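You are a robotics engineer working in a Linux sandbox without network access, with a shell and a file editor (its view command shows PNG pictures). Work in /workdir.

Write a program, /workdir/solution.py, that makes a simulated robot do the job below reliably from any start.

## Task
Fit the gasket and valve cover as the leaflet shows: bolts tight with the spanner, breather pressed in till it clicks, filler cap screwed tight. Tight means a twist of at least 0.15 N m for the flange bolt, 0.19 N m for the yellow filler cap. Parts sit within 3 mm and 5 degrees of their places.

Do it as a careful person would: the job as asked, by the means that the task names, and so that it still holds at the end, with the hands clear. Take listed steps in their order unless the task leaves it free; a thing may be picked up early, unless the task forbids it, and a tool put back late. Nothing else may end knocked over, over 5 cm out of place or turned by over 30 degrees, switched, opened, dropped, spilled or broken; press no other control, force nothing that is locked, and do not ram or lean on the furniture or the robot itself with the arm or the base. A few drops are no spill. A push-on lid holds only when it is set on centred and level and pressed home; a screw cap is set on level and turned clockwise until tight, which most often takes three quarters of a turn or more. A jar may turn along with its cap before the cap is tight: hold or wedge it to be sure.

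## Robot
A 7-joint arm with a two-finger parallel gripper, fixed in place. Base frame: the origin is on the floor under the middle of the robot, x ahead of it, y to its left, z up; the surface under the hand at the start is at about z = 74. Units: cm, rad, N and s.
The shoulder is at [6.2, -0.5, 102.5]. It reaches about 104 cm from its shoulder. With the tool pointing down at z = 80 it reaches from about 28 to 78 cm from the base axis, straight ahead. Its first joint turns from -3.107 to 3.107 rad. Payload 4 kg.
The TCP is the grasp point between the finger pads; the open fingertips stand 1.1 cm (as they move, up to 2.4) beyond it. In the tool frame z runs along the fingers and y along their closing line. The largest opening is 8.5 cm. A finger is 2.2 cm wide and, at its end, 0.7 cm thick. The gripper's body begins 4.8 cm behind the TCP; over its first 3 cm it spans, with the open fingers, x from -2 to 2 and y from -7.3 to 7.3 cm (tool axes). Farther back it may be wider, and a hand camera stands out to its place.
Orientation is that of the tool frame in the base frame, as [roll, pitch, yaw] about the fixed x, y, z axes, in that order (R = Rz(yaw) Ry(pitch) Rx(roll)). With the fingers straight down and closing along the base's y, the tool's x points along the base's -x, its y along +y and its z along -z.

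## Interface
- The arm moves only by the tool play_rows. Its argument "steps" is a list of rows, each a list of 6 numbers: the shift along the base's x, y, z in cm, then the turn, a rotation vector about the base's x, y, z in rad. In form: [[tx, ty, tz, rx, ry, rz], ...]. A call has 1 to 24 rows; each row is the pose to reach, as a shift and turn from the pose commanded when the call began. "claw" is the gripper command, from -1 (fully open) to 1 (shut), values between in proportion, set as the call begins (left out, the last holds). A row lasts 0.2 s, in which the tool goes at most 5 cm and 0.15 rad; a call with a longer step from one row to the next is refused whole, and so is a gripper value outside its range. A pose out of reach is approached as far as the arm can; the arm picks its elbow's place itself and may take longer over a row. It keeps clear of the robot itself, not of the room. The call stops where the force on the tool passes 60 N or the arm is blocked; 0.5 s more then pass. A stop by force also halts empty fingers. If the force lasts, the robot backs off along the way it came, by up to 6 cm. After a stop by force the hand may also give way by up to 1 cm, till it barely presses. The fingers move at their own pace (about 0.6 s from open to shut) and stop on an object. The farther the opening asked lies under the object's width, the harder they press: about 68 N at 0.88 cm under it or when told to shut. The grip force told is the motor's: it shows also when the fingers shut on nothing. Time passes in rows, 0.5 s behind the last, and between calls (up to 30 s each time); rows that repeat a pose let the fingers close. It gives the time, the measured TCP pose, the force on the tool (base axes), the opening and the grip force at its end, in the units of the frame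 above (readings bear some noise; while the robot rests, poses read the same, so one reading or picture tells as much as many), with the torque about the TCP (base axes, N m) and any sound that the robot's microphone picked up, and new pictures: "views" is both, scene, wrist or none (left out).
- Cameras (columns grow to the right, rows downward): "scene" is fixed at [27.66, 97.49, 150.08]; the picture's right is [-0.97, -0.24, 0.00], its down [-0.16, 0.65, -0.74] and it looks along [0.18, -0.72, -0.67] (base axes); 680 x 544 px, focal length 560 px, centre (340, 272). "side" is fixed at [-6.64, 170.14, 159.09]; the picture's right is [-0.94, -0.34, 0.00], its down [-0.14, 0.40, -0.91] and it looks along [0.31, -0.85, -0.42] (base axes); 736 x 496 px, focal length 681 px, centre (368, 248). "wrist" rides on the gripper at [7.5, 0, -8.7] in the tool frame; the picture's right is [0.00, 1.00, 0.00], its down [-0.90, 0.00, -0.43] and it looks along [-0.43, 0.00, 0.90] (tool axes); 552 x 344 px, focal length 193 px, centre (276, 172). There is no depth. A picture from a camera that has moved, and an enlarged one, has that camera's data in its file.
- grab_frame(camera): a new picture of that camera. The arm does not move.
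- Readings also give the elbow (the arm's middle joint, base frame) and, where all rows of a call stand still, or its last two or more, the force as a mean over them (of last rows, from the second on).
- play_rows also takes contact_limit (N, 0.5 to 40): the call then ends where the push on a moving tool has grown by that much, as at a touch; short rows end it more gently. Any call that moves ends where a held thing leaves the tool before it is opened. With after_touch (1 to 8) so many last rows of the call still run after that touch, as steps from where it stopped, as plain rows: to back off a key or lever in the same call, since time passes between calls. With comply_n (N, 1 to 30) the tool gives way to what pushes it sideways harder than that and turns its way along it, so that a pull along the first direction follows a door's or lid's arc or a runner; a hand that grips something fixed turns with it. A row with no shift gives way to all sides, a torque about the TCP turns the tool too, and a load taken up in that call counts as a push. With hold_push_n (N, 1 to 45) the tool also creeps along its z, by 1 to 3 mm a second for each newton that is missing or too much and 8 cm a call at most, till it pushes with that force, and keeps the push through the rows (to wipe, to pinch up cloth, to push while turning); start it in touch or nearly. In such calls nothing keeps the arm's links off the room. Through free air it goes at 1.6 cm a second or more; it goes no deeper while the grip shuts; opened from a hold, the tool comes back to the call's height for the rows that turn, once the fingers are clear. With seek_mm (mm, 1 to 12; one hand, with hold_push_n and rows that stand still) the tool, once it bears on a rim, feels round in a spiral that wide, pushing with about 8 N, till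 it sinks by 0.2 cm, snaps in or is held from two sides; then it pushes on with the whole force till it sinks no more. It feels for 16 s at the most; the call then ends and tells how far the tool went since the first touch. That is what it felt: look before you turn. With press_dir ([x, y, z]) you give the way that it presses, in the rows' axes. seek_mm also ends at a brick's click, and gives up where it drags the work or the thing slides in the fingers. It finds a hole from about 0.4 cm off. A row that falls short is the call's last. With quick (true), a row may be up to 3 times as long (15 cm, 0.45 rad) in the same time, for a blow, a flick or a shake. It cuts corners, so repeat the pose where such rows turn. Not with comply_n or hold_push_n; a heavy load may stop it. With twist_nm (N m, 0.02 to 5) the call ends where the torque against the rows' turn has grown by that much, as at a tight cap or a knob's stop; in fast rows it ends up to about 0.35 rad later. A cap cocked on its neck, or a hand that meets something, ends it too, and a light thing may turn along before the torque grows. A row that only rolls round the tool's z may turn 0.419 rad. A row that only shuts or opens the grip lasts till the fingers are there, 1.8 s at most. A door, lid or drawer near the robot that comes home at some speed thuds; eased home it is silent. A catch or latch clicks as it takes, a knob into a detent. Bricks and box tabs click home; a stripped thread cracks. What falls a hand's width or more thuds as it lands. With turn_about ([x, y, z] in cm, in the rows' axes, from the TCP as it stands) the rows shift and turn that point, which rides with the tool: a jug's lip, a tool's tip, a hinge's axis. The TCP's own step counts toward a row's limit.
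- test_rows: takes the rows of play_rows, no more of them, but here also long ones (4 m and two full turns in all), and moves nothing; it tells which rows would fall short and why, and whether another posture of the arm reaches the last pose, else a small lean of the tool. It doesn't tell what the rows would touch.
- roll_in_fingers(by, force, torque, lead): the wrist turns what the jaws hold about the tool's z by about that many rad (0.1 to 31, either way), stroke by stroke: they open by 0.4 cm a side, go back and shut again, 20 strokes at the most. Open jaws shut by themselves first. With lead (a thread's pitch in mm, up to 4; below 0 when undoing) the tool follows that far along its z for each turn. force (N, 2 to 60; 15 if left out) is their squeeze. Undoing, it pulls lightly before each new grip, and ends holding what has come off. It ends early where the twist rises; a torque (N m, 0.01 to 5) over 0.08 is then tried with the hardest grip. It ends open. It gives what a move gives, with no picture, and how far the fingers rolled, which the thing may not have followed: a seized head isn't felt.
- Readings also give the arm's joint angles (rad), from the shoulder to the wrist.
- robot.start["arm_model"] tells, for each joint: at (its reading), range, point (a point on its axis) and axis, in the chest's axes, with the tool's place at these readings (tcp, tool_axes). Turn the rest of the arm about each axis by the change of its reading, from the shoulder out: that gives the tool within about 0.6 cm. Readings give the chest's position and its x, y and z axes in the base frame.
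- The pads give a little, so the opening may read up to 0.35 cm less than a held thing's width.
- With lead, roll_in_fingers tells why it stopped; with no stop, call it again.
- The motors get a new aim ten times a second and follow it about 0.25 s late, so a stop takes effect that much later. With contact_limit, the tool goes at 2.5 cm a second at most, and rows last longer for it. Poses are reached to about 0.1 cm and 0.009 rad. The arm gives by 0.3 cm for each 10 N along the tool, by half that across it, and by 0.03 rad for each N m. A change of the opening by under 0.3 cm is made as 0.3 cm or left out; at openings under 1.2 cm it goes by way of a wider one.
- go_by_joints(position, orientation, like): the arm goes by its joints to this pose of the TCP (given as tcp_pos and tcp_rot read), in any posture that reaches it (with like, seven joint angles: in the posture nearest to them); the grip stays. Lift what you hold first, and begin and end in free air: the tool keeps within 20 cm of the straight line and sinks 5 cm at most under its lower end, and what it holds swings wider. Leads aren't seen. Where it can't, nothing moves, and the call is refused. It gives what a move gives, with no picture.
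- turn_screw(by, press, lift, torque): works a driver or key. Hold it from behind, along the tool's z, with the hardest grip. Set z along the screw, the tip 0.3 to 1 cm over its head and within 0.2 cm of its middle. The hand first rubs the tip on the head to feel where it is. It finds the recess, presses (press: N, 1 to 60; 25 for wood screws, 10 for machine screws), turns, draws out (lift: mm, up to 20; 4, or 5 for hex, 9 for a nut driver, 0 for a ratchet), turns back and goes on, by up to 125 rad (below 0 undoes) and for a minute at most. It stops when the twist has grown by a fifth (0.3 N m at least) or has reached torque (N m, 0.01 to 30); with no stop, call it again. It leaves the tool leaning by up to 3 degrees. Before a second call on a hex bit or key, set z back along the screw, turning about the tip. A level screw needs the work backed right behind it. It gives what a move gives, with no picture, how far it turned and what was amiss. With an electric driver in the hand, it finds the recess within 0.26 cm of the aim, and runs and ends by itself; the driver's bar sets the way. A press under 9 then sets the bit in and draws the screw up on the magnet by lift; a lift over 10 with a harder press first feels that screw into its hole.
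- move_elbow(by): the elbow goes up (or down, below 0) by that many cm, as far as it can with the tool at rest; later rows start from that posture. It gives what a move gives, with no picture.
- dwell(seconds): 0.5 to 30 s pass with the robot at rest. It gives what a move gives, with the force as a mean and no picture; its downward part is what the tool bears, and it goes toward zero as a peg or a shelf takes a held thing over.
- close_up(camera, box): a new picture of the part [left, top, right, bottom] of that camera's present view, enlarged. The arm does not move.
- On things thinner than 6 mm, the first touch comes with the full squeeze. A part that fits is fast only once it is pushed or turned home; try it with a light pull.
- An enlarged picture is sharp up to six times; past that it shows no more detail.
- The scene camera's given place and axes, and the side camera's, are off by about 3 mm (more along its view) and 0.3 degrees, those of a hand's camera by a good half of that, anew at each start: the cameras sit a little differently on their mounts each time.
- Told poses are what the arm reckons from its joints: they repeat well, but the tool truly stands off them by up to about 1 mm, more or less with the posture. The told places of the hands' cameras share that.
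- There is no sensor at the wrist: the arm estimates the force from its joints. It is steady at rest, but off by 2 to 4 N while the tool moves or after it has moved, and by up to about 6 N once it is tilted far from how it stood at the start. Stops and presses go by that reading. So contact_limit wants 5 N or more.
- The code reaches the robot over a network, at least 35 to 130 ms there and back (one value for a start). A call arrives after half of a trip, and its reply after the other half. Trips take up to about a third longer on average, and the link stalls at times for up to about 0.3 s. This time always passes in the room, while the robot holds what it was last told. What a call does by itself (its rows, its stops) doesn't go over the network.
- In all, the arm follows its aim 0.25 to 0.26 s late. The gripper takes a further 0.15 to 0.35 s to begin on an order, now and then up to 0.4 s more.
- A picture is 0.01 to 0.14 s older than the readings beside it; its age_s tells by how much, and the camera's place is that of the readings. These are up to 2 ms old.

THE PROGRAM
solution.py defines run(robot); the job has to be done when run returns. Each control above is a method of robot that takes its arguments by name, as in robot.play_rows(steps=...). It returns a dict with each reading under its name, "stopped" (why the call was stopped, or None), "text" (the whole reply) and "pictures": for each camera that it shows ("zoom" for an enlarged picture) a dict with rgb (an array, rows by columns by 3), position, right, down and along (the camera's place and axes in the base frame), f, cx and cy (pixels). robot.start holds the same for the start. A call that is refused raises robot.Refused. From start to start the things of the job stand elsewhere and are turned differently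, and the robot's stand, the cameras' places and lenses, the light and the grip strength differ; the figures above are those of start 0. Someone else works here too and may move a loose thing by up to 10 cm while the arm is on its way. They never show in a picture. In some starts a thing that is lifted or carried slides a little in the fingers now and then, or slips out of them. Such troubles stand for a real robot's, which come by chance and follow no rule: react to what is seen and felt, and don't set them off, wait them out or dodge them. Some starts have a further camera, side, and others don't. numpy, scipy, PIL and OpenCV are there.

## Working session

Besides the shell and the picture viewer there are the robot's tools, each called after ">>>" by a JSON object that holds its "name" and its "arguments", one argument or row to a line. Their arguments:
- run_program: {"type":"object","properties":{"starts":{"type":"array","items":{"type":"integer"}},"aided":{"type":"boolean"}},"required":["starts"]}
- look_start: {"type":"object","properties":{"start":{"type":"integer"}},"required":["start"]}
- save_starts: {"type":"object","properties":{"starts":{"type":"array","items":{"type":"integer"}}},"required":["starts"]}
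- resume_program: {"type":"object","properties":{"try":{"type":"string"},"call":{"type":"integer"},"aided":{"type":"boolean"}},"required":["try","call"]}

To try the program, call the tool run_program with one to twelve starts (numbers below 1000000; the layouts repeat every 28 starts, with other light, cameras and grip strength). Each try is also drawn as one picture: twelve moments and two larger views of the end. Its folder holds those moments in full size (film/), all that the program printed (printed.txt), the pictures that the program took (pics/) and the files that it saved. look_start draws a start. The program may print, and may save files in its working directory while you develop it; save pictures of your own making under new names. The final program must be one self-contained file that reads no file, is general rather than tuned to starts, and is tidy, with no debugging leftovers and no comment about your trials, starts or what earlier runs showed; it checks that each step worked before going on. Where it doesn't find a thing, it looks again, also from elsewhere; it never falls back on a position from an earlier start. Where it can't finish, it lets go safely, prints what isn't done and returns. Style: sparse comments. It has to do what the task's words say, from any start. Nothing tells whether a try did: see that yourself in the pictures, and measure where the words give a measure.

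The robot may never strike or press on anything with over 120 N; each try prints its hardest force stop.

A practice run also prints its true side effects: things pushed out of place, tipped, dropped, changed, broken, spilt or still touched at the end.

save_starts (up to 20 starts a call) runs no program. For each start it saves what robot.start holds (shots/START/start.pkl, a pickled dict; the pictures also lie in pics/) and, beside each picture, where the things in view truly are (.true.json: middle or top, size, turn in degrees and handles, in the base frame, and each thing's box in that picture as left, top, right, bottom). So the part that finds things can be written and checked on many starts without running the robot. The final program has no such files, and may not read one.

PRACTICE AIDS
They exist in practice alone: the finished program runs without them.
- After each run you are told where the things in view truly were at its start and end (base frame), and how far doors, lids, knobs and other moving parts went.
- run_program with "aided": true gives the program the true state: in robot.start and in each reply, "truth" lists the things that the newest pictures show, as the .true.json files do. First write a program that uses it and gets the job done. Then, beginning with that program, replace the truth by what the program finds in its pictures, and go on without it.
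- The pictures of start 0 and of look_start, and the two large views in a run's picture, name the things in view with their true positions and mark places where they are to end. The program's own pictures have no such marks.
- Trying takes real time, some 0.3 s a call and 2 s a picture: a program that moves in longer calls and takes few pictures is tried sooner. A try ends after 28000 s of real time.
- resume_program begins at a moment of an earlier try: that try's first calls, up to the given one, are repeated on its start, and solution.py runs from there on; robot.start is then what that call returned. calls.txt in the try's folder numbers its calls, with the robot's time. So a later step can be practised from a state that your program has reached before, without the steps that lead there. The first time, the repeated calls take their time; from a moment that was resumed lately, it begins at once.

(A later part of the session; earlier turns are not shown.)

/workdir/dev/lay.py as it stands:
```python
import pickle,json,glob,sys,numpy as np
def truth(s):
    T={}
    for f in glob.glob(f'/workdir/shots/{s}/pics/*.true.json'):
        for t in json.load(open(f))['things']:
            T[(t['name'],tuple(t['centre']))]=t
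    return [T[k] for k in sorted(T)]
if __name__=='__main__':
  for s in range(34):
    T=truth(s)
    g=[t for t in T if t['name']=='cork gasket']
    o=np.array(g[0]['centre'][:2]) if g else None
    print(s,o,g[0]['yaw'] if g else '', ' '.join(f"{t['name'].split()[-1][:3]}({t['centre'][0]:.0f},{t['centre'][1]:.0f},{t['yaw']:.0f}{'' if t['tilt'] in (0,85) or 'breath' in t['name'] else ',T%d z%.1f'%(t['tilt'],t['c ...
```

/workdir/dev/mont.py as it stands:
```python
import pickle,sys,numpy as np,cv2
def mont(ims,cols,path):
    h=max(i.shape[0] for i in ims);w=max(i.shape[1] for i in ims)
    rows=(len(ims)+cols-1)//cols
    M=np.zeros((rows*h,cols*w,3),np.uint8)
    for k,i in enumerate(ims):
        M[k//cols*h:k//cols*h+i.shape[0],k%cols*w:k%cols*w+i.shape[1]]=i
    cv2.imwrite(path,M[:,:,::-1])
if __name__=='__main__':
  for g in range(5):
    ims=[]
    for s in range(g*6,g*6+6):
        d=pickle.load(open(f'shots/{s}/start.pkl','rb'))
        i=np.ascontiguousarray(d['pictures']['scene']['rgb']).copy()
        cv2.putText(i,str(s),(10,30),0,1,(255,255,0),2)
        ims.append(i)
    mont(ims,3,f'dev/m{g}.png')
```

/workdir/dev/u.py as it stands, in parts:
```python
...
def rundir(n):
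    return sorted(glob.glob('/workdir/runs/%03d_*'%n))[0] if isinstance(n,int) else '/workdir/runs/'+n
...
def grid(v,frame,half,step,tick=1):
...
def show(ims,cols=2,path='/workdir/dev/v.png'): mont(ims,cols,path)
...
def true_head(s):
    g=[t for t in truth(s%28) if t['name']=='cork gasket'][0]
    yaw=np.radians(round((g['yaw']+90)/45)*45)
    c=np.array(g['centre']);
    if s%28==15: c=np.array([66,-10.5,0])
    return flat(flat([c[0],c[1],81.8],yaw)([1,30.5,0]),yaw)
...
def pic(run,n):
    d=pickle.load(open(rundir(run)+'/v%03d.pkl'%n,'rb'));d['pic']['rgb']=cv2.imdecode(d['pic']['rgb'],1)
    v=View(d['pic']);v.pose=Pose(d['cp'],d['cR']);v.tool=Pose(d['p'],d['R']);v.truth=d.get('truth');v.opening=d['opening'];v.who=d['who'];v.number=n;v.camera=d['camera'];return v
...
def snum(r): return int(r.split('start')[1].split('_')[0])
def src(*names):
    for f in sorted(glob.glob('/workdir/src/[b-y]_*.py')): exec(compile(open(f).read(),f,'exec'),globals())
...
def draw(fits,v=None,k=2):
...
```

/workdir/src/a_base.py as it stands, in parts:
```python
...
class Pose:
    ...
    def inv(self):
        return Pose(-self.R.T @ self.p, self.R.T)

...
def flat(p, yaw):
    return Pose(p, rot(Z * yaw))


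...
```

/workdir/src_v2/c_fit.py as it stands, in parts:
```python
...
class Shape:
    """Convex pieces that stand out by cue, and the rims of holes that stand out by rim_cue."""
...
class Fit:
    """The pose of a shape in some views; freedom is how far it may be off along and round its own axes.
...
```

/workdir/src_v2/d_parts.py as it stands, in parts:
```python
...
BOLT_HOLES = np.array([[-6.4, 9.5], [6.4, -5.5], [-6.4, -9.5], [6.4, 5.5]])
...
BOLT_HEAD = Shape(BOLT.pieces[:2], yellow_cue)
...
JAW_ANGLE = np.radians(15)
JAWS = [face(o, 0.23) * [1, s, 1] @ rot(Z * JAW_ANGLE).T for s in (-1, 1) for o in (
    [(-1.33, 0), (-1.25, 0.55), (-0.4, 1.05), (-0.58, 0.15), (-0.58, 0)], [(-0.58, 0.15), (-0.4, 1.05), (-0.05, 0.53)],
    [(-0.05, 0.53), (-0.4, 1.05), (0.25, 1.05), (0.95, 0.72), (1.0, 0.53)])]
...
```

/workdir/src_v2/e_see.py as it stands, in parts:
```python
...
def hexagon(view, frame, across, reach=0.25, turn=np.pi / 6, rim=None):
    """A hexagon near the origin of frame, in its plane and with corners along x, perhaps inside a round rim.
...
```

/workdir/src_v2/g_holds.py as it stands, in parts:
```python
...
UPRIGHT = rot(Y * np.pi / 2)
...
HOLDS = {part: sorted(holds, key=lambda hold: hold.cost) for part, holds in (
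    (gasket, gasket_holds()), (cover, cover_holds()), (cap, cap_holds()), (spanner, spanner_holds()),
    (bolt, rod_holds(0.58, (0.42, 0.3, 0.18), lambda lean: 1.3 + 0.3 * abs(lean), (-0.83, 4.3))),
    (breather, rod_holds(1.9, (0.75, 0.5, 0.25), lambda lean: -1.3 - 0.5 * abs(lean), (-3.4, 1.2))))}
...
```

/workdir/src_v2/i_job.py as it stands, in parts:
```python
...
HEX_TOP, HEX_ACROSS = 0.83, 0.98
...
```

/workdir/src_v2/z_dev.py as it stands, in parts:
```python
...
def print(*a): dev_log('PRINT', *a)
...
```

```bash
cd /workdir && grep -E "roll" runs/023_start9/log.txt | cut -c1-420 | sed -n '1p;33,35p'; grep -E "roll" runs/021_start16/log.txt | cut -c1-480 | head -4; cat dev/pv.py
```

```text
297 1017.9 roll {'by': 1.05, 'force': 7, 'torque': 0.06, 'lead': 1.0} [78.13, 20.4, 88.73] [-3.072, -0.122, -0.257] F [-1.3, -0.2, -0.3] T [0.08, -0.25, -0.04] o 1.77 0.0  ['mean force: [-0.88, -0.22, 0.11]', 'fingers rolled: 1.047', 'strokes: 1'] _run_down/f q [0.284, 1.199, 0.073, 0.321, -0.068, 1.484, -0.513]
382 1379.2 roll {'by': 1.05, 'force': 7, 'torque': 0.06, 'lead': 1.0} [78.03, 20.39, 88.2] [-3.128, -0.134, 0.183] F [1.3, -0.3, -0.3] T [0.03, 0.13, -0.04] o 1.56 0.0 the twist at the wrist rose to the torque asked for ['mean force: [1.31, -0.25, -0.36]', 'fingers rolled: 0.314', 'strokes: 2', 'stopped: the twist at the wrist rose to the torque asked for'] _run_down/f q [0.279, 1.204, 0.037, 0.325, -0.037, 1.478, -0
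384 1391.7 roll {'by': 1.05, 'force': 7, 'torque': 0.06, 'lead': 1.0} [78.06, 20.32, 88.19] [3.086, -0.126, 0.779] F [0.1, -0.7, -0.5] T [0.1, -0.06, 0.05] o 1.77 0.0 the twist at the wrist rose to the torque asked for ['mean force: [0.24, -0.75, -0.47]', 'fingers rolled: 0.035', 'strokes: 2', 'stopped: the twist at the wrist rose to the torque asked for'] _run_down/f q [0.265, 1.201, -0.024, 0.335, 0.012, 1.47, 0.50
386 1403.4 roll {'by': 1.05, 'force': 7, 'torque': 0.06, 'lead': 1.0} [78.03, 20.31, 88.19] [3.073, -0.12, 0.766] F [-0.5, -1.0, 0.6] T [0.11, 0.02, -0.06] o 1.72 0.0 the twist at the wrist rose to the torque asked for ['mean force: [-0.28, -0.94, 0.65]', 'fingers rolled: 0.035', 'strokes: 2', 'stopped: the twist at the wrist rose to the torque asked for'] _run_down/f q [0.272, 1.196, -0.017, 0.347, 0.019, 1.461, 0.4
118 290.2 roll {'by': 31, 'force': 7, 'torque': 0.04, 'lead': 1.0} [50.7, 14.43, 88.59] [3.131, 0.009, 2.964] F [1.3, 0.0, -0.4] T [-0.03, -0.01, -0.01] o 1.56 0.2  ['mean force: [1.22, -0.31, -0.42]', 'fingers rolled: 15.882', 'strokes: 6'] run_down/f q [0.895, 0.688, 0.951, 1.709, -0.639, 1.072, -3.056]
# 118 290.2 roll {'by': 31, 'force': 7, 'torque': 0.04, 'lead': 1.0} [50.7, 14.43, 88.59] [3.131, 0.009, 2.964] F [1.3, 0.0, -0.4] T [-0.03, -0.01, -0.01] o 1.56 0.2  ['mean force: [1.22, -0.31, -0.42]', 'fingers rolled: 15.882', 'strokes: 6']
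119 349.5 roll {'by': 31, 'force': 7, 'torque': 0.04, 'lead': 1.0} [50.61, 14.46, 88.44] [3.14, 0.017, 2.957] F [0.6, 1.6, 0.4] T [-0.37, -0.12, -0.09] o 1.56 0.0  ['mean force: [0.52, 1.61, 0.41]', 'fingers rolled: 12.566', 'strokes: 5'] run_down/f q [0.911, 0.691, 0.96, 1.716, -0.637, 1.061, -3.067]
# 119 349.5 roll {'by': 31, 'force': 7, 'torque': 0.04, 'lead': 1.0} [50.61, 14.46, 88.44] [3.14, 0.017, 2.957] F [0.6, 1.6, 0.4] T [-0.37, -0.12, -0.09] o 1.56 0.0  ['mean force: [0.52, 1.61, 0.41]', 'fingers rolled: 12.566', 'strokes: 5']
# usage: pv.py RUN n1 n2 a-b ... [-c cols] [-k scale] [-raw]
exec(open('/workdir/dev/u.py').read())
a=sys.argv[1:];cols=3;k=1.0;raw=False
if '-c' in a: i=a.index('-c');cols=int(a[i+1]);del a[i:i+2]
if '-k' in a: i=a.index('-k');k=float(a[i+1]);del a[i:i+2]
if '-raw' in a: a.remove('-raw');raw=True
ims=[];run=None
for t in a:
    if '_' in t:
        n,s=t.split('_');run=os.path.basename(glob.glob('/workdir/runs/%03d_start%s'%(int(n),s))[0] if glob.glob('/workdir/runs/%03d_start%s'%(int(n),s)) else glob.glob('/workdir/runs/%03d_*'%int(n))[0]);F={}
        try:
            f=open(rundir(run)+'/fits.pkl','rb')
            while True:
                rec,q,p,R=pickle.load(f)
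                for m in {r[0] for r in rec}: F[m]=([r for r in rec if r[0]==m],q)
        except (EOFError,FileNotFoundError): pass
        N=len(glob.glob(rundir(run)+'/v[0-9]*.pkl'))
        continue
    ns=range(N-int(t[1:])+1,N+1) if t[0]=='L' else range(int(t.split('-')[0]),int(t.split('-')[-1])+1)
    for n in ns:
        v=pic(run,n);kk=k*552/v.rgb.shape[1] if v.rgb.shape[0]<400 else k*344/v.rgb.shape[0]*1.28
        im=cv2.resize(v.rgb,None,fx=kk,fy=kk,interpolation=cv2.INTER_CUBIC if kk>=1 else cv2.INTER_AREA);q=''
        if n in F and not raw:
            q='%.2f'%F[n][1]
            for _,P,Q,W in F[n][0]:
                for p,qq,w in zip(P,Q,W):
                    good=w>.2 and np.linalg.norm(p-qq)<2
                    cv2.circle(im,tuple(np.round(((p+.5)*kk-.5)*16).astype(int).tolist()),12,(0,255,0) if good else (255,0,0),-1,cv2.LINE_AA,4)
        h=int(344*k);o=max(0,(im.shape[0]-h)//2);im=im[o:o+h]
        ims.append(lab(im,'%s #%d %s %s'%(run[9:],n,[w for w in v.who if w not in('tiles','<listcomp>')][0],q)))
show(ims,cols)
```

```bash
cd /workdir && grep -E "PIC|MARK|# stroke" runs/021_start16/log.txt | sed -n '/MARK 12 /,/MARK 13/p' | cut -c1-70 | head -22 | tr '\n' ';'; python3 dev/pv.py 21_16 66-71 -c 3 -raw
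```

```text
MARK 12 267 tighten bolt 1 cpu 42;PIC 65 wrist ['pictures', 'measure', 'locate', 'take'];PIC 66 wrist ['pictures', 'measure', 'locate', 'take'];PIC 67 wrist ['pictures', 'grasp', 'take', 'take_spanner'];PIC 68 wrist ['sighted', 'grasp', 'take', 'take_spanner'];PIC 69 wrist ['sighted', 'watch', 'carry', 'tighten'];PIC 70 wrist ['tighten', 'f', 'attempt', 'run'];# stroke True [352.42, 330.0] [0.0, 0.15, 0.07, 0.2, 0.27];PIC 71 wrist ['sighted', 'watch', 'tighten', 'f'];PIC 72 wrist ['tighten', 'f', 'attempt', 'run'];# stroke True [394.46, 330.0] [0.0, 0.23, 0.19, 0.18, 0.31, 0.32, 0.08;PIC 73 wrist ['sighted', 'watch', 'tighten', 'f'];PIC 74 wrist ['tighten', 'f', 'attempt', 'run'];# stroke False [393.45, 330.0] [0.0];PIC 75 wrist ['sighted', 'watch', 'tighten', 'f'];PIC 76 wrist ['tighten', 'f', 'attempt', 'run'];# stroke False [392.4, 330.0] [0.0];PIC 77 wrist ['sighted', 'watch', 'tighten', 'f'];PIC 78 wrist ['tighten', 'f', 'attempt', 'run'];# stroke False [392.02, 330.0] [0.0];PIC 79 wrist ['sighted', 'watch', 'tighten', 'f'];PIC 80 wrist ['tighten', 'f', 'attempt', 'run'];
```

View /workdir/dev/v.png

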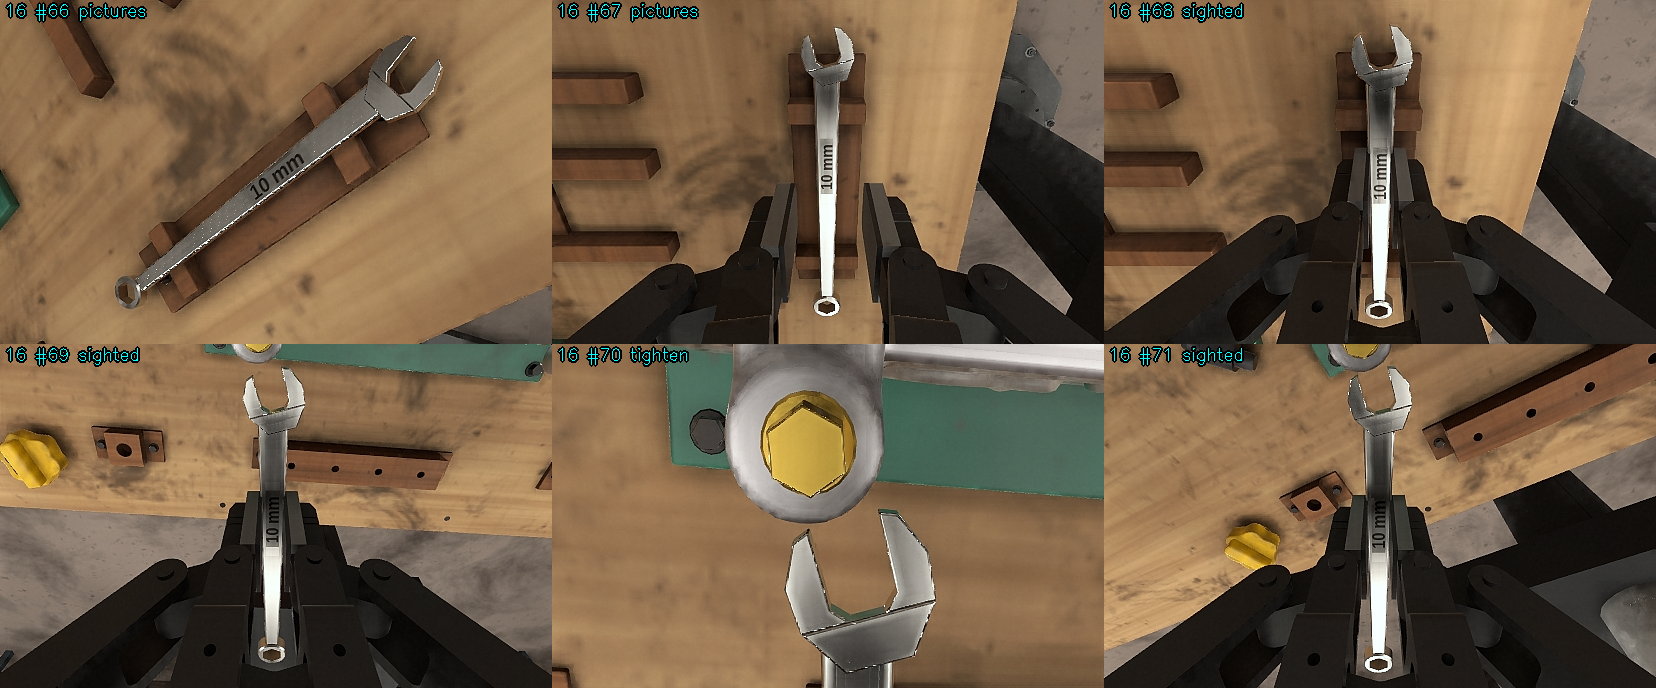

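```bash
cd /workdir && cat dev/drops.py dev/track.py /tmp/t2.py; python3 dev/drops.py 21 22 | cut -c1-260 | head -40
```

```text
import sys,re,glob,numpy as np
for f in sorted(sum([glob.glob('/workdir/runs/%03d_*/log.txt'%int(a)) for a in sys.argv[1:]],[])):
    t0=None;part=None
    for l in open(f):
        m=re.match(r'(\d+) ([\d.]+) (\w+) (\{.*?\}) (\[.*?\])',l)
        if l.startswith('# grasp'): part=l.split()[2];t0=None
        if m:
            p=np.array(eval(m[5]));t=float(m[2])
            if t0 is None and part and 'grip/grasp' in l: t0=t;d=0;pp=p
            elif t0 is not None:
                d+=np.linalg.norm(p-pp);pp=p
                if 'left the tool' in l: print(f.split('/')[3],part,'t %.1f d %.0f'%(t-t0,d),m[3],p,'thud' in l);t0=None;part=None
        if l.startswith('# LIES') and 0: print('    ',l.strip()[:100])
exec(open('/workdir/dev/u.py').read());src()
import time
P=pickle.load(open('/workdir/dev/pairs.pkl','rb'))
for name in sys.argv[1:]:
    rows=[];t=time.time()
    for o in P:
        if name not in o['part']: continue
        part=[p for p in PARTS if p.name==o['part']][0]
        v=pic(o['run'],o['pics'][0][0]);lk=Likeness(v,part.shape.placed(v.tool*Pose(*o['held'])))
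        for n,e in o['pics'][1:4]:
            lk.slide(pic(o['run'],n));r=np.r_[lk.gain*10,lk.best[:3]*10,np.degrees(lk.best[3:])]
            if lk.gain>.13: print(o['run'],o['pics'][0][0],n,e,len(lk.points),np.round(r,1))
            else: rows.append(r)
    print(name,len(rows),'rms',np.round(np.sqrt(np.mean(np.square(rows),0)),2),'max',np.round(np.abs(rows).max(0),2),'t',(time.time()-t)/len(rows))
exec(open('/workdir/dev/u.py').read());src()
P=pickle.load(open('/workdir/dev/pairs.pkl','rb'))
def mk(tr,sat):
    def edge_field(rgb, blur=0.3):
        gx, gy = (gaussian_filter(tr(rgb), (1, 1, 0), order=o) for o in ((0, 1, 0), (1, 0, 0)))
        tensor = ((gx + 1j * gy) ** 2).sum(2) + 1e-9
        field = tensor / np.abs(tensor) * sat(np.sqrt(np.abs(tensor)))
        return cv2.GaussianBlur(np.dstack([field.real, field.imag]).astype(np.float32), (0, 0), blur)
    return edge_field
sq=lambda r:np.sqrt(r+4.);lg=lambda r:4*np.log(r+20.)
def ch(r):
    l=np.log(r+15.);return np.dstack([np.sqrt(r+4.),10*(l[...,1]-l[...,2])])
loc=lambda g:1.3*g/(0.15+np.sqrt(gaussian_filter(g*g,3)))
V=dict(base=mk(sq,lambda g:np.log1p(g/.25)),log=mk(lg,lambda g:np.log1p(g/.25)),chroma=mk(ch,lambda g:np.log1p(g/.3)),loc=mk(sq,loc),logloc=mk(lg,loc),chloc=mk(ch,loc))
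for k in sys.argv[1:]:
  edge_field=V[k]
  for name in ('bolt','breather'):
    rows=[]
    for o in P:
        if name not in o['part']: continue
        part=[p for p in PARTS if p.name==o['part']][0]
        v=pic(o['run'],o['pics'][0][0]);lk=None
        for n,e in o['pics'][1:4]:
            if int(e.split(';')[1][:-1])>20: continue
            lk=lk or Likeness(v,part.shape.placed(v.tool*Pose(*o['held'])))
            lk.slide(pic(o['run'],n));rows.append(np.r_[lk.gain*10,lk.best[[0,2]]*10,np.degrees(lk.best[4])])
    rows=np.array(rows);print(k,name,len(rows),'mean',rows.mean(0).round(2),'rms',np.sqrt((rows**2).mean(0)).round(2),np.sort(rows[:,0])[-5:].round(1))
021_start25 spanner t 6.6 d 23 go_b [56.83 -2.79 89.05] False
021_start9 cover t 2.7 d 4 play [74.34 41.18 83.97] False
021_start9 spanner t 4.4 d 25 go_b [59.43  3.82 89.45] True
022_start1 spanner t 9.4 d 67 play [51.14 42.02 85.44] False
022_start25 breather t 32.0 d 37 play [40.81 43.06 80.68] False
022_start25 spanner t 15.4 d 124 go_b [ 44.41 -14.13  86.69] True
022_start3 spanner t 5.3 d 29 go_b [53.19 19.11 87.86] False
022_start6 filler t 17.3 d 65 play [39.69 31.62 82.74] False
022_start6 filler t 14.2 d 49 go_b [40.9  38.34 91.65] True
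022_start7 bolt t 10.9 d 35 go_b [50.37 28.38 84.85] True
022_start9 spanner t 17.3 d 133 play [ 54.41 -14.08  78.36] False
022_start9 spanner t 13.6 d 106 go_b [58.39  3.88 88.01] False
```

```bash
cd /workdir && grep -il "crack" runs/*/log.txt runs/*/printed.txt 2>/dev/null; grep -hoE "heard:[^]']*" runs/*/log.txt | sort | uniq -c | sort -rn | head; ls runs/021_start16 | grep -v "^v[0-9]" | grep -v state_; grep -h "stroke" runs/01[2-9]*/log.txt | grep "^#" | cut -c1-200 | head -12; grep -E "^[0-9]+ .* roll" runs/021_start16/log.txt | sed -E 's/\{.*\} //; s/ F .* o / /; s/run_down.*//; s/.mean force[^]]*\]//' | cut -c1-200
```

```text
      5 heard: thud
      1 heard: snap
calls.txt
film
film.png
fits.pkl
log.txt
pics
printed.txt
solution.py
118 290.2 roll [50.7, 14.43, 88.59] [3.131, 0.009, 2.964] 1.56 0.2  [', 'fingers rolled: 15.882', 'strokes: 6'] 
119 349.5 roll [50.61, 14.46, 88.44] [3.14, 0.017, 2.957] 1.56 0.0  [', 'fingers rolled: 12.566', 'strokes: 5'] 
120 387.0 roll [50.58, 14.52, 88.35] [-3.124, -0.003, -0.893] 1.56 0.1 the twist at the wrist rose to the torque asked for [', 'fingers rolled: 4.712', 'strokes: 4', 'stopped: the twist at the wrist r
156 511.2 roll [63.4, -0.57, 88.55] [3.136, 0.007, 2.958] 1.75 0.1  [', 'fingers rolled: 15.882', 'strokes: 6'] 
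157 580.4 roll [63.5, -0.55, 88.35] [-3.131, 0.016, 2.953] 1.56 0.1  [', 'fingers rolled: 15.708', 'strokes: 6'] 
158 604.4 roll [63.45, -0.54, 88.32] [-3.135, -0.014, -1.237] 1.56 0.2 the twist at the wrist rose to the torque asked for [', 'fingers rolled: 2.077', 'strokes: 3', 'stopped: the twist at the wrist r
196 748.6 roll [50.66, -4.61, 88.61] [3.13, 0.007, 2.433] 1.56 0.0  [', 'fingers rolled: 16.406', 'strokes: 6'] 
197 819.0 roll [50.61, -4.57, 88.33] [3.131, 0.023, 2.423] 1.56 0.0  [', 'fingers rolled: 15.708', 'strokes: 6'] 
198 841.7 roll [50.61, -4.58, 88.29] [-3.124, 0.011, -2.218] 1.56 0.0 the twist at the wrist rose to the torque asked for [', 'fingers rolled: 1.239', 'strokes: 3', 'stopped: the twist at the wrist ro
264 1032.7 roll [63.52, 10.42, 88.45] [3.138, 0.009, -2.971] 1.75 0.0  [', 'fingers rolled: 15.533', 'strokes: 6'] 
265 1101.6 roll [63.48, 10.46, 88.22] [-3.133, 0.007, -2.974] 1.56 0.1  [', 'fingers rolled: 15.708', 'strokes: 6'] 
266 1125.5 roll [63.48, 10.44, 88.21] [3.14, -0.009, -0.536] 1.56 0.0 the twist at the wrist rose to the torque asked for [', 'fingers rolled: 1.676', 'strokes: 3', 'stopped: the twist at the wrist ro
```

```bash
cd /workdir && for r in runs/022_start{0,1,2,3,4,5,6,7,9,25} ; do echo -n "$r: "; grep -B14 "measure filler" $r/log.txt | grep "PIC" | awk '{printf "%s ", $2}'; echo; done; grep -E "LIES|not there" runs/022_start6/log.txt | cut -c1-200 | head
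```

```text
runs/022_start0: 20 21 22 53 54 81 82 83 84 
runs/022_start1: 20 21 22 49 50 51 52 75 76 77 
runs/022_start2: 20 21 22 48 49 50 76 77 78 
runs/022_start3: 20 21 22 48 49 50 73 74 75 
runs/022_start4: 20 21 22 48 49 50 76 77 78 
runs/022_start5: 21 22 48 49 75 76 
runs/022_start6: 20 21 22 52 53 54 85 86 87 88 
runs/022_start7: 20 21 22 48 49 50 75 76 77 
runs/022_start9: 20 21 22 48 49 50 77 78 79 
runs/022_start25: 20 21 22 49 50 51 75 76 77 
# LIES [([39.6, 31.5, 75.7], 65.0, 0)]
# LIES [([41.5, 31.3, 75.8], -85.0, 177)]
# not there filler cap 0.0
```

```bash
cd /workdir && python3 dev/pv.py 22_0 21 22 22_1 21 22 22_3 21 22 22_7 21 22 22_9 21 22 22_6 53 54 85 86 87 88 -c 4 -k 0.7 -raw
```

```text
(no output)
```

View /workdir/dev/v.png

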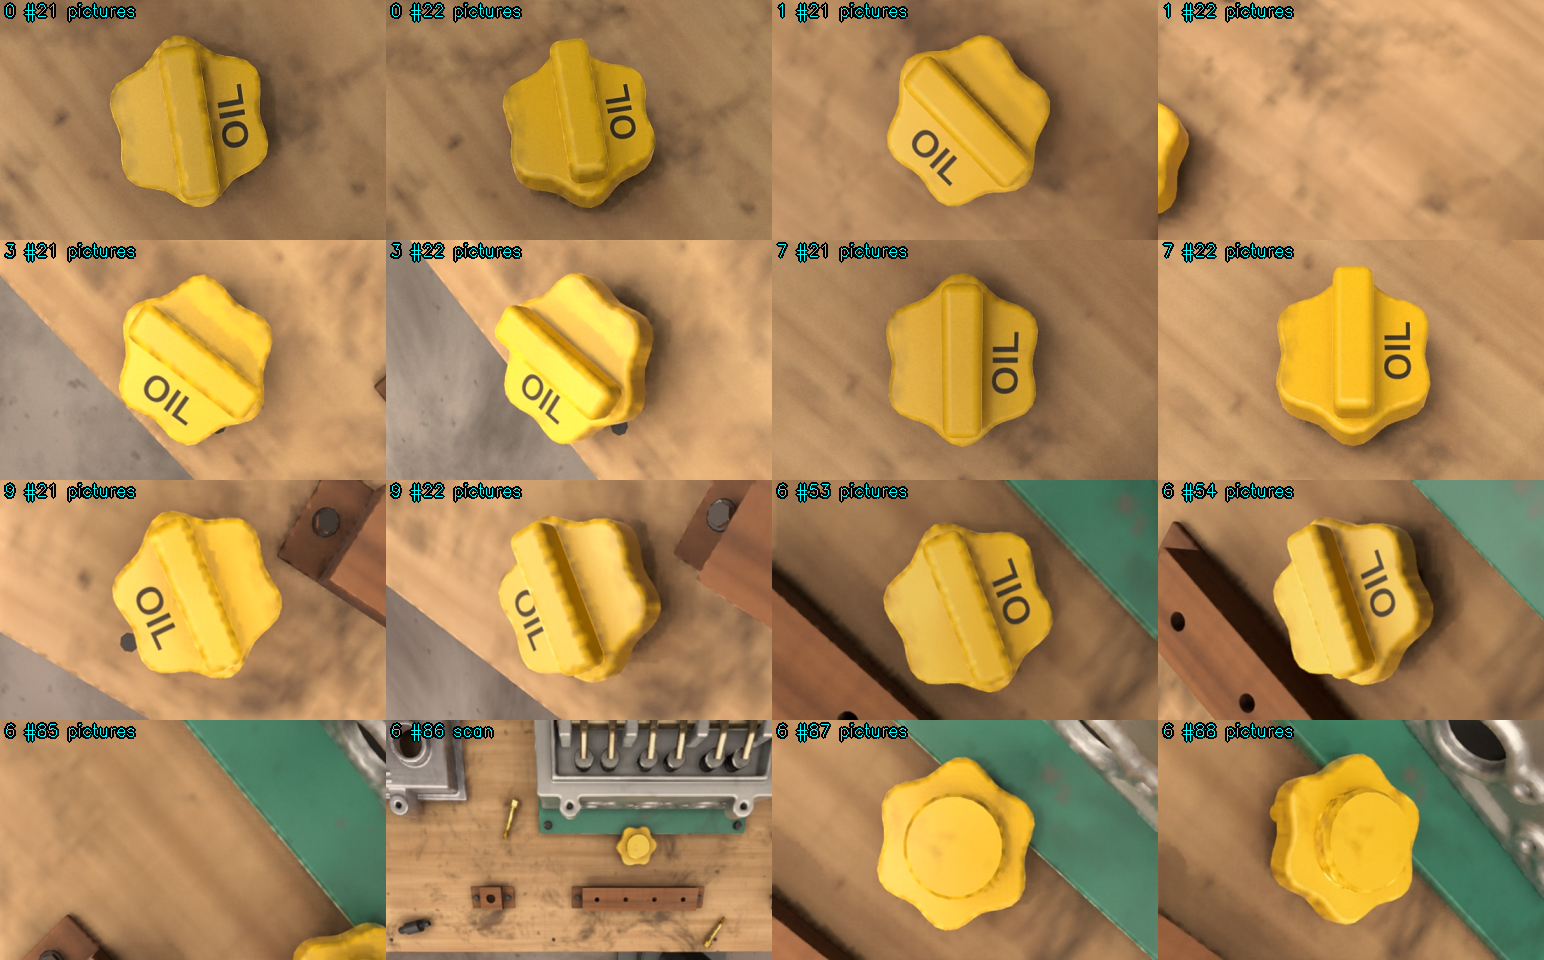

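```bash
cd /workdir && cat > /tmp/t3.py <<'E'
exec(open('/workdir/dev/u.py').read());src()
held=HOLDS[spanner][0].held
ims=[]
for run in ('021_start16','021_start12','021_start25'):
    ns=[int(l.split()[1]) for l in open(rundir(run)+'/log.txt') if l.startswith('PIC') and "['tighten'" in l]
    H=true_head(snum(run));M=H(np.c_[BOLT_HOLES,np.full(4,3.7)])
    for n in ns[:14]:
        v=pic(run,n);th=v.tool*held;m=M[np.linalg.norm(M-th.p,axis=1).argmin()]
        fl=Fit([v],BOLT_HEAD,Pose(m,UPRIGHT),(0,.3,.3,0.3,0,0),.35)
        j=Fit([v],Shape(JAWS,grey_cue),th,(.1,.1,0,0,0,0),.15)
        h,s,c=hexagon(v,flat(fl.pose.p+HEX_TOP*Z,0),HEX_ACROSS,.04)
        print(run[9:],n,np.round(fl.pose.p-m,2)[:2],'%.2f'%fl.quality,'hex',np.round(h.p-fl.pose.p,2)[:2],'%.1f %.2f %.2f'%(np.degrees(h.yaw),s,c),'jaws',np.round((th.inv()*j.pose).p[:2],2),'%.2f'%j.quality,'z %.2f'%(th.p[2]-m[2]))
        if n in ns[:14:5]: ims.append(draw([fl,j],k=1))
show(ims,3)
E
python3 /tmp/t3.py
```

```text
16 70 [ 0.09 -0.03] 0.88 hex [-0.02 -0.  ] 7.7 0.98 2.49 jaws [-0.05 -0.03] 0.64 z 0.52
16 72 [ 0.08 -0.02] 0.79 hex [-0.06 -0.01] -10.8 1.03 2.38 jaws [-0.05 -0.01] 0.61 z 0.57
16 74 [ 0.05 -0.05] 0.72 hex [-0.02  0.01] -12.7 1.00 2.66 jaws [-0.03  0.03] 0.60 z 0.69
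16 76 [ 0.08 -0.02] 0.77 hex [-0.02 -0.01] -12.9 0.98 2.76 jaws [0.03 0.01] 0.64 z 0.70
16 78 [ 0.09 -0.03] 0.83 hex [-0.02 -0.01] -12.6 0.98 2.73 jaws [0.03 0.01] 0.62 z 0.71
16 80 [ 0.09 -0.02] 0.71 hex [-0.02 -0.02] -12.6 0.98 2.77 jaws [ 0.03 -0.  ] 0.65 z 0.75
16 82 [ 0.09 -0.03] 0.72 hex [-0.02 -0.02] -13.1 0.98 2.76 jaws [ 0.03 -0.01] 0.62 z 0.83
16 84 [ 0.09 -0.04] 0.72 hex [-0.04 -0.02] -12.9 0.99 2.24 jaws [ 0.05 -0.05] 0.70 z 0.75
16 86 [ 0.1  -0.03] 0.79 hex [-0.03 -0.01] -12.9 0.98 2.67 jaws [0.01 0.  ] 0.66 z 0.69
16 89 [ 0.04 -0.07] 0.89 hex [-0.   -0.01] -24.9 0.99 2.28 jaws [0.15 0.01] 0.34 z 1.46
16 91 [ 0.05 -0.06] 0.99 hex [0.02 0.01] -25.8 1.01 2.15 jaws [ 0.14 -0.  ] 0.26 z 1.55
16 93 [ 0.03 -0.08] 0.80 hex [-0.    0.02] -20.4 1.05 2.46 jaws [0.09 0.06] 0.27 z 1.53
16 95 [ 0.04 -0.08] 0.90 hex [-0.01  0.04] -20.0 1.02 2.49 jaws [0.15 0.04] 0.26 z 1.86
16 97 [ 0.06 -0.08] 0.89 hex [-0.01  0.04] -20.1 1.03 2.44 jaws [0.15 0.04] 0.27 z 1.69
12 70 [-0.05  0.07] 1.00 hex [-0.   -0.01] 6.3 0.96 2.18 jaws [0.04 0.  ] 0.67 z 0.82
12 72 [-0.02  0.06] 0.98 hex [-0.03  0.03] -1.2 1.02 2.01 jaws [ 0.07 -0.  ] 0.69 z 0.81
12 74 [-0.04  0.07] 1.00 hex [-0. -0.] 0.0 0.96 2.10 jaws [0.02 0.01] 0.68 z 0.80
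12 77 [-0.01  0.03] 1.00 hex [-0.03 -0.04] -1.9 1.03 2.03 jaws [ 0.17 -0.03] 0.30 z 1.17
12 79 [-0.04  0.04] 0.99 hex [ 0.   -0.01] -15.0 0.96 2.04 jaws [ 0.11 -0.04] 0.25 z 1.19
12 81 [ 0.01 -0.01] 0.94 hex [-0.04  0.02] -16.0 1.03 2.14 jaws [ 0.06 -0.1 ] 0.14 z 1.14
12 89 [-0.02  0.07] 0.98 hex [-0. -0.] -4.6 0.96 2.06 jaws [ 0. -0.] 0.71 z 0.82
12 91 [-0.06  0.09] 0.99 hex [-0.04  0.  ] -21.8 1.02 2.07 jaws [-0.01 -0.01] 0.68 z 0.81
12 93 [-0.05  0.08] 1.00 hex [-0.02  0.04] -17.8 1.02 1.88 jaws [0.05 0.04] 0.46 z 0.89
12 95 [-0.03  0.07] 0.96 hex [-0.  0.] -19.8 0.96 1.95 jaws [0.04 0.02] 0.46 z 0.86
12 97 [-0.03  0.07] 0.71 hex [-0. -0.] -21.0 0.97 2.44 jaws [0.18 0.08] 0.47 z 0.98
12 99 [-0.04  0.03] 1.00 hex [-0.01 -0.  ] -21.2 0.96 2.11 jaws [ 0.05 -0.03] 0.42 z 0.88
12 102 [-0.04  0.03] 0.84 hex [-0.   -0.01] 7.1 0.97 2.29 jaws [0.07 0.09] 0.20 z 2.26
12 104 [-0.01  0.01] 0.88 hex [-0.02 -0.  ] 2.8 0.99 2.37 jaws [0.09 0.04] 0.19 z 2.11
25 70 [-0.02  0.02] 1.00 hex [-0.01 -0.  ] -15.6 0.96 2.64 jaws [0.04 0.02] 0.62 z 0.73
25 72 [0.01 0.04] 0.97 hex [-0.01  0.  ] -2.9 0.96 2.42 jaws [0.05 0.03] 0.67 z 0.68
25 75 [-0.02 -0.05] 0.91 hex [-0.03  0.01] -9.4 0.99 2.73 jaws [0.12 0.06] 0.32 z 1.48
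25 77 [-0.06 -0.03] 0.92 hex [-0.   -0.01] -13.5 0.97 2.64 jaws [0.11 0.05] 0.29 z 1.35
25 80 [-0.04  0.04] 0.84 hex [ 0.03 -0.01] -6.2 0.98 1.91 jaws [ 0.09 -0.02] 0.21 z 1.40
25 82 [-0.01  0.02] 1.00 hex [-0.01 -0.01] -26.2 1.00 2.09 jaws [ 0.08 -0.01] 0.25 z 1.35
25 85 [ 0.   -0.04] 0.96 hex [-0.04  0.01] -22.7 1.03 2.62 jaws [-0.    0.04] 0.11 z 2.28
```

View /workdir/dev/v.png

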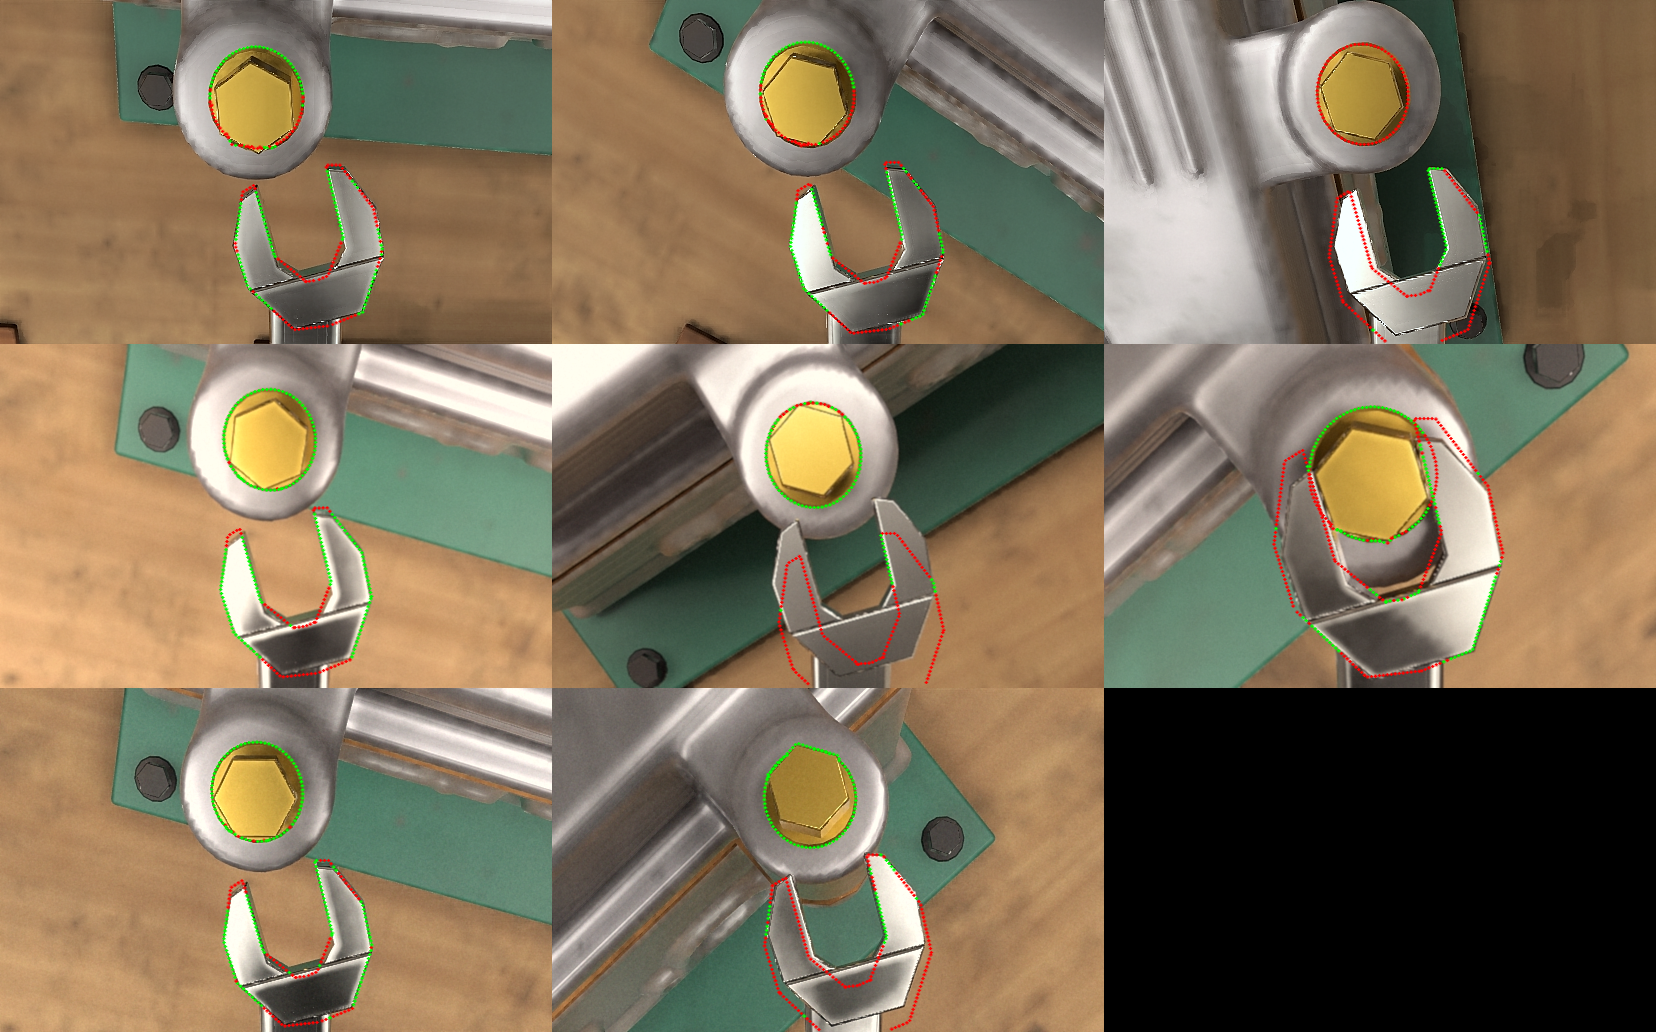

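```bash
cd /workdir && cat > /tmp/t4.py <<'E'
exec(open('/workdir/dev/u.py').read());src()
held=HOLDS[spanner][0].held
ims=[]
for run,n in (('021_start12',89),('021_start25',70)):
    v=pic(run,n);th=v.tool*held
    j=Fit([v],Shape(JAWS,grey_cue),th,(.1,.1,0,0,0,0),.15)
    ims.append(grid(v,j.pose*flat([0,0,.23],JAW_ANGLE),(1.7,1.3),.004,.2))
show(ims,2)
E
python3 /tmp/t4.py
```

```text
(no output)
```

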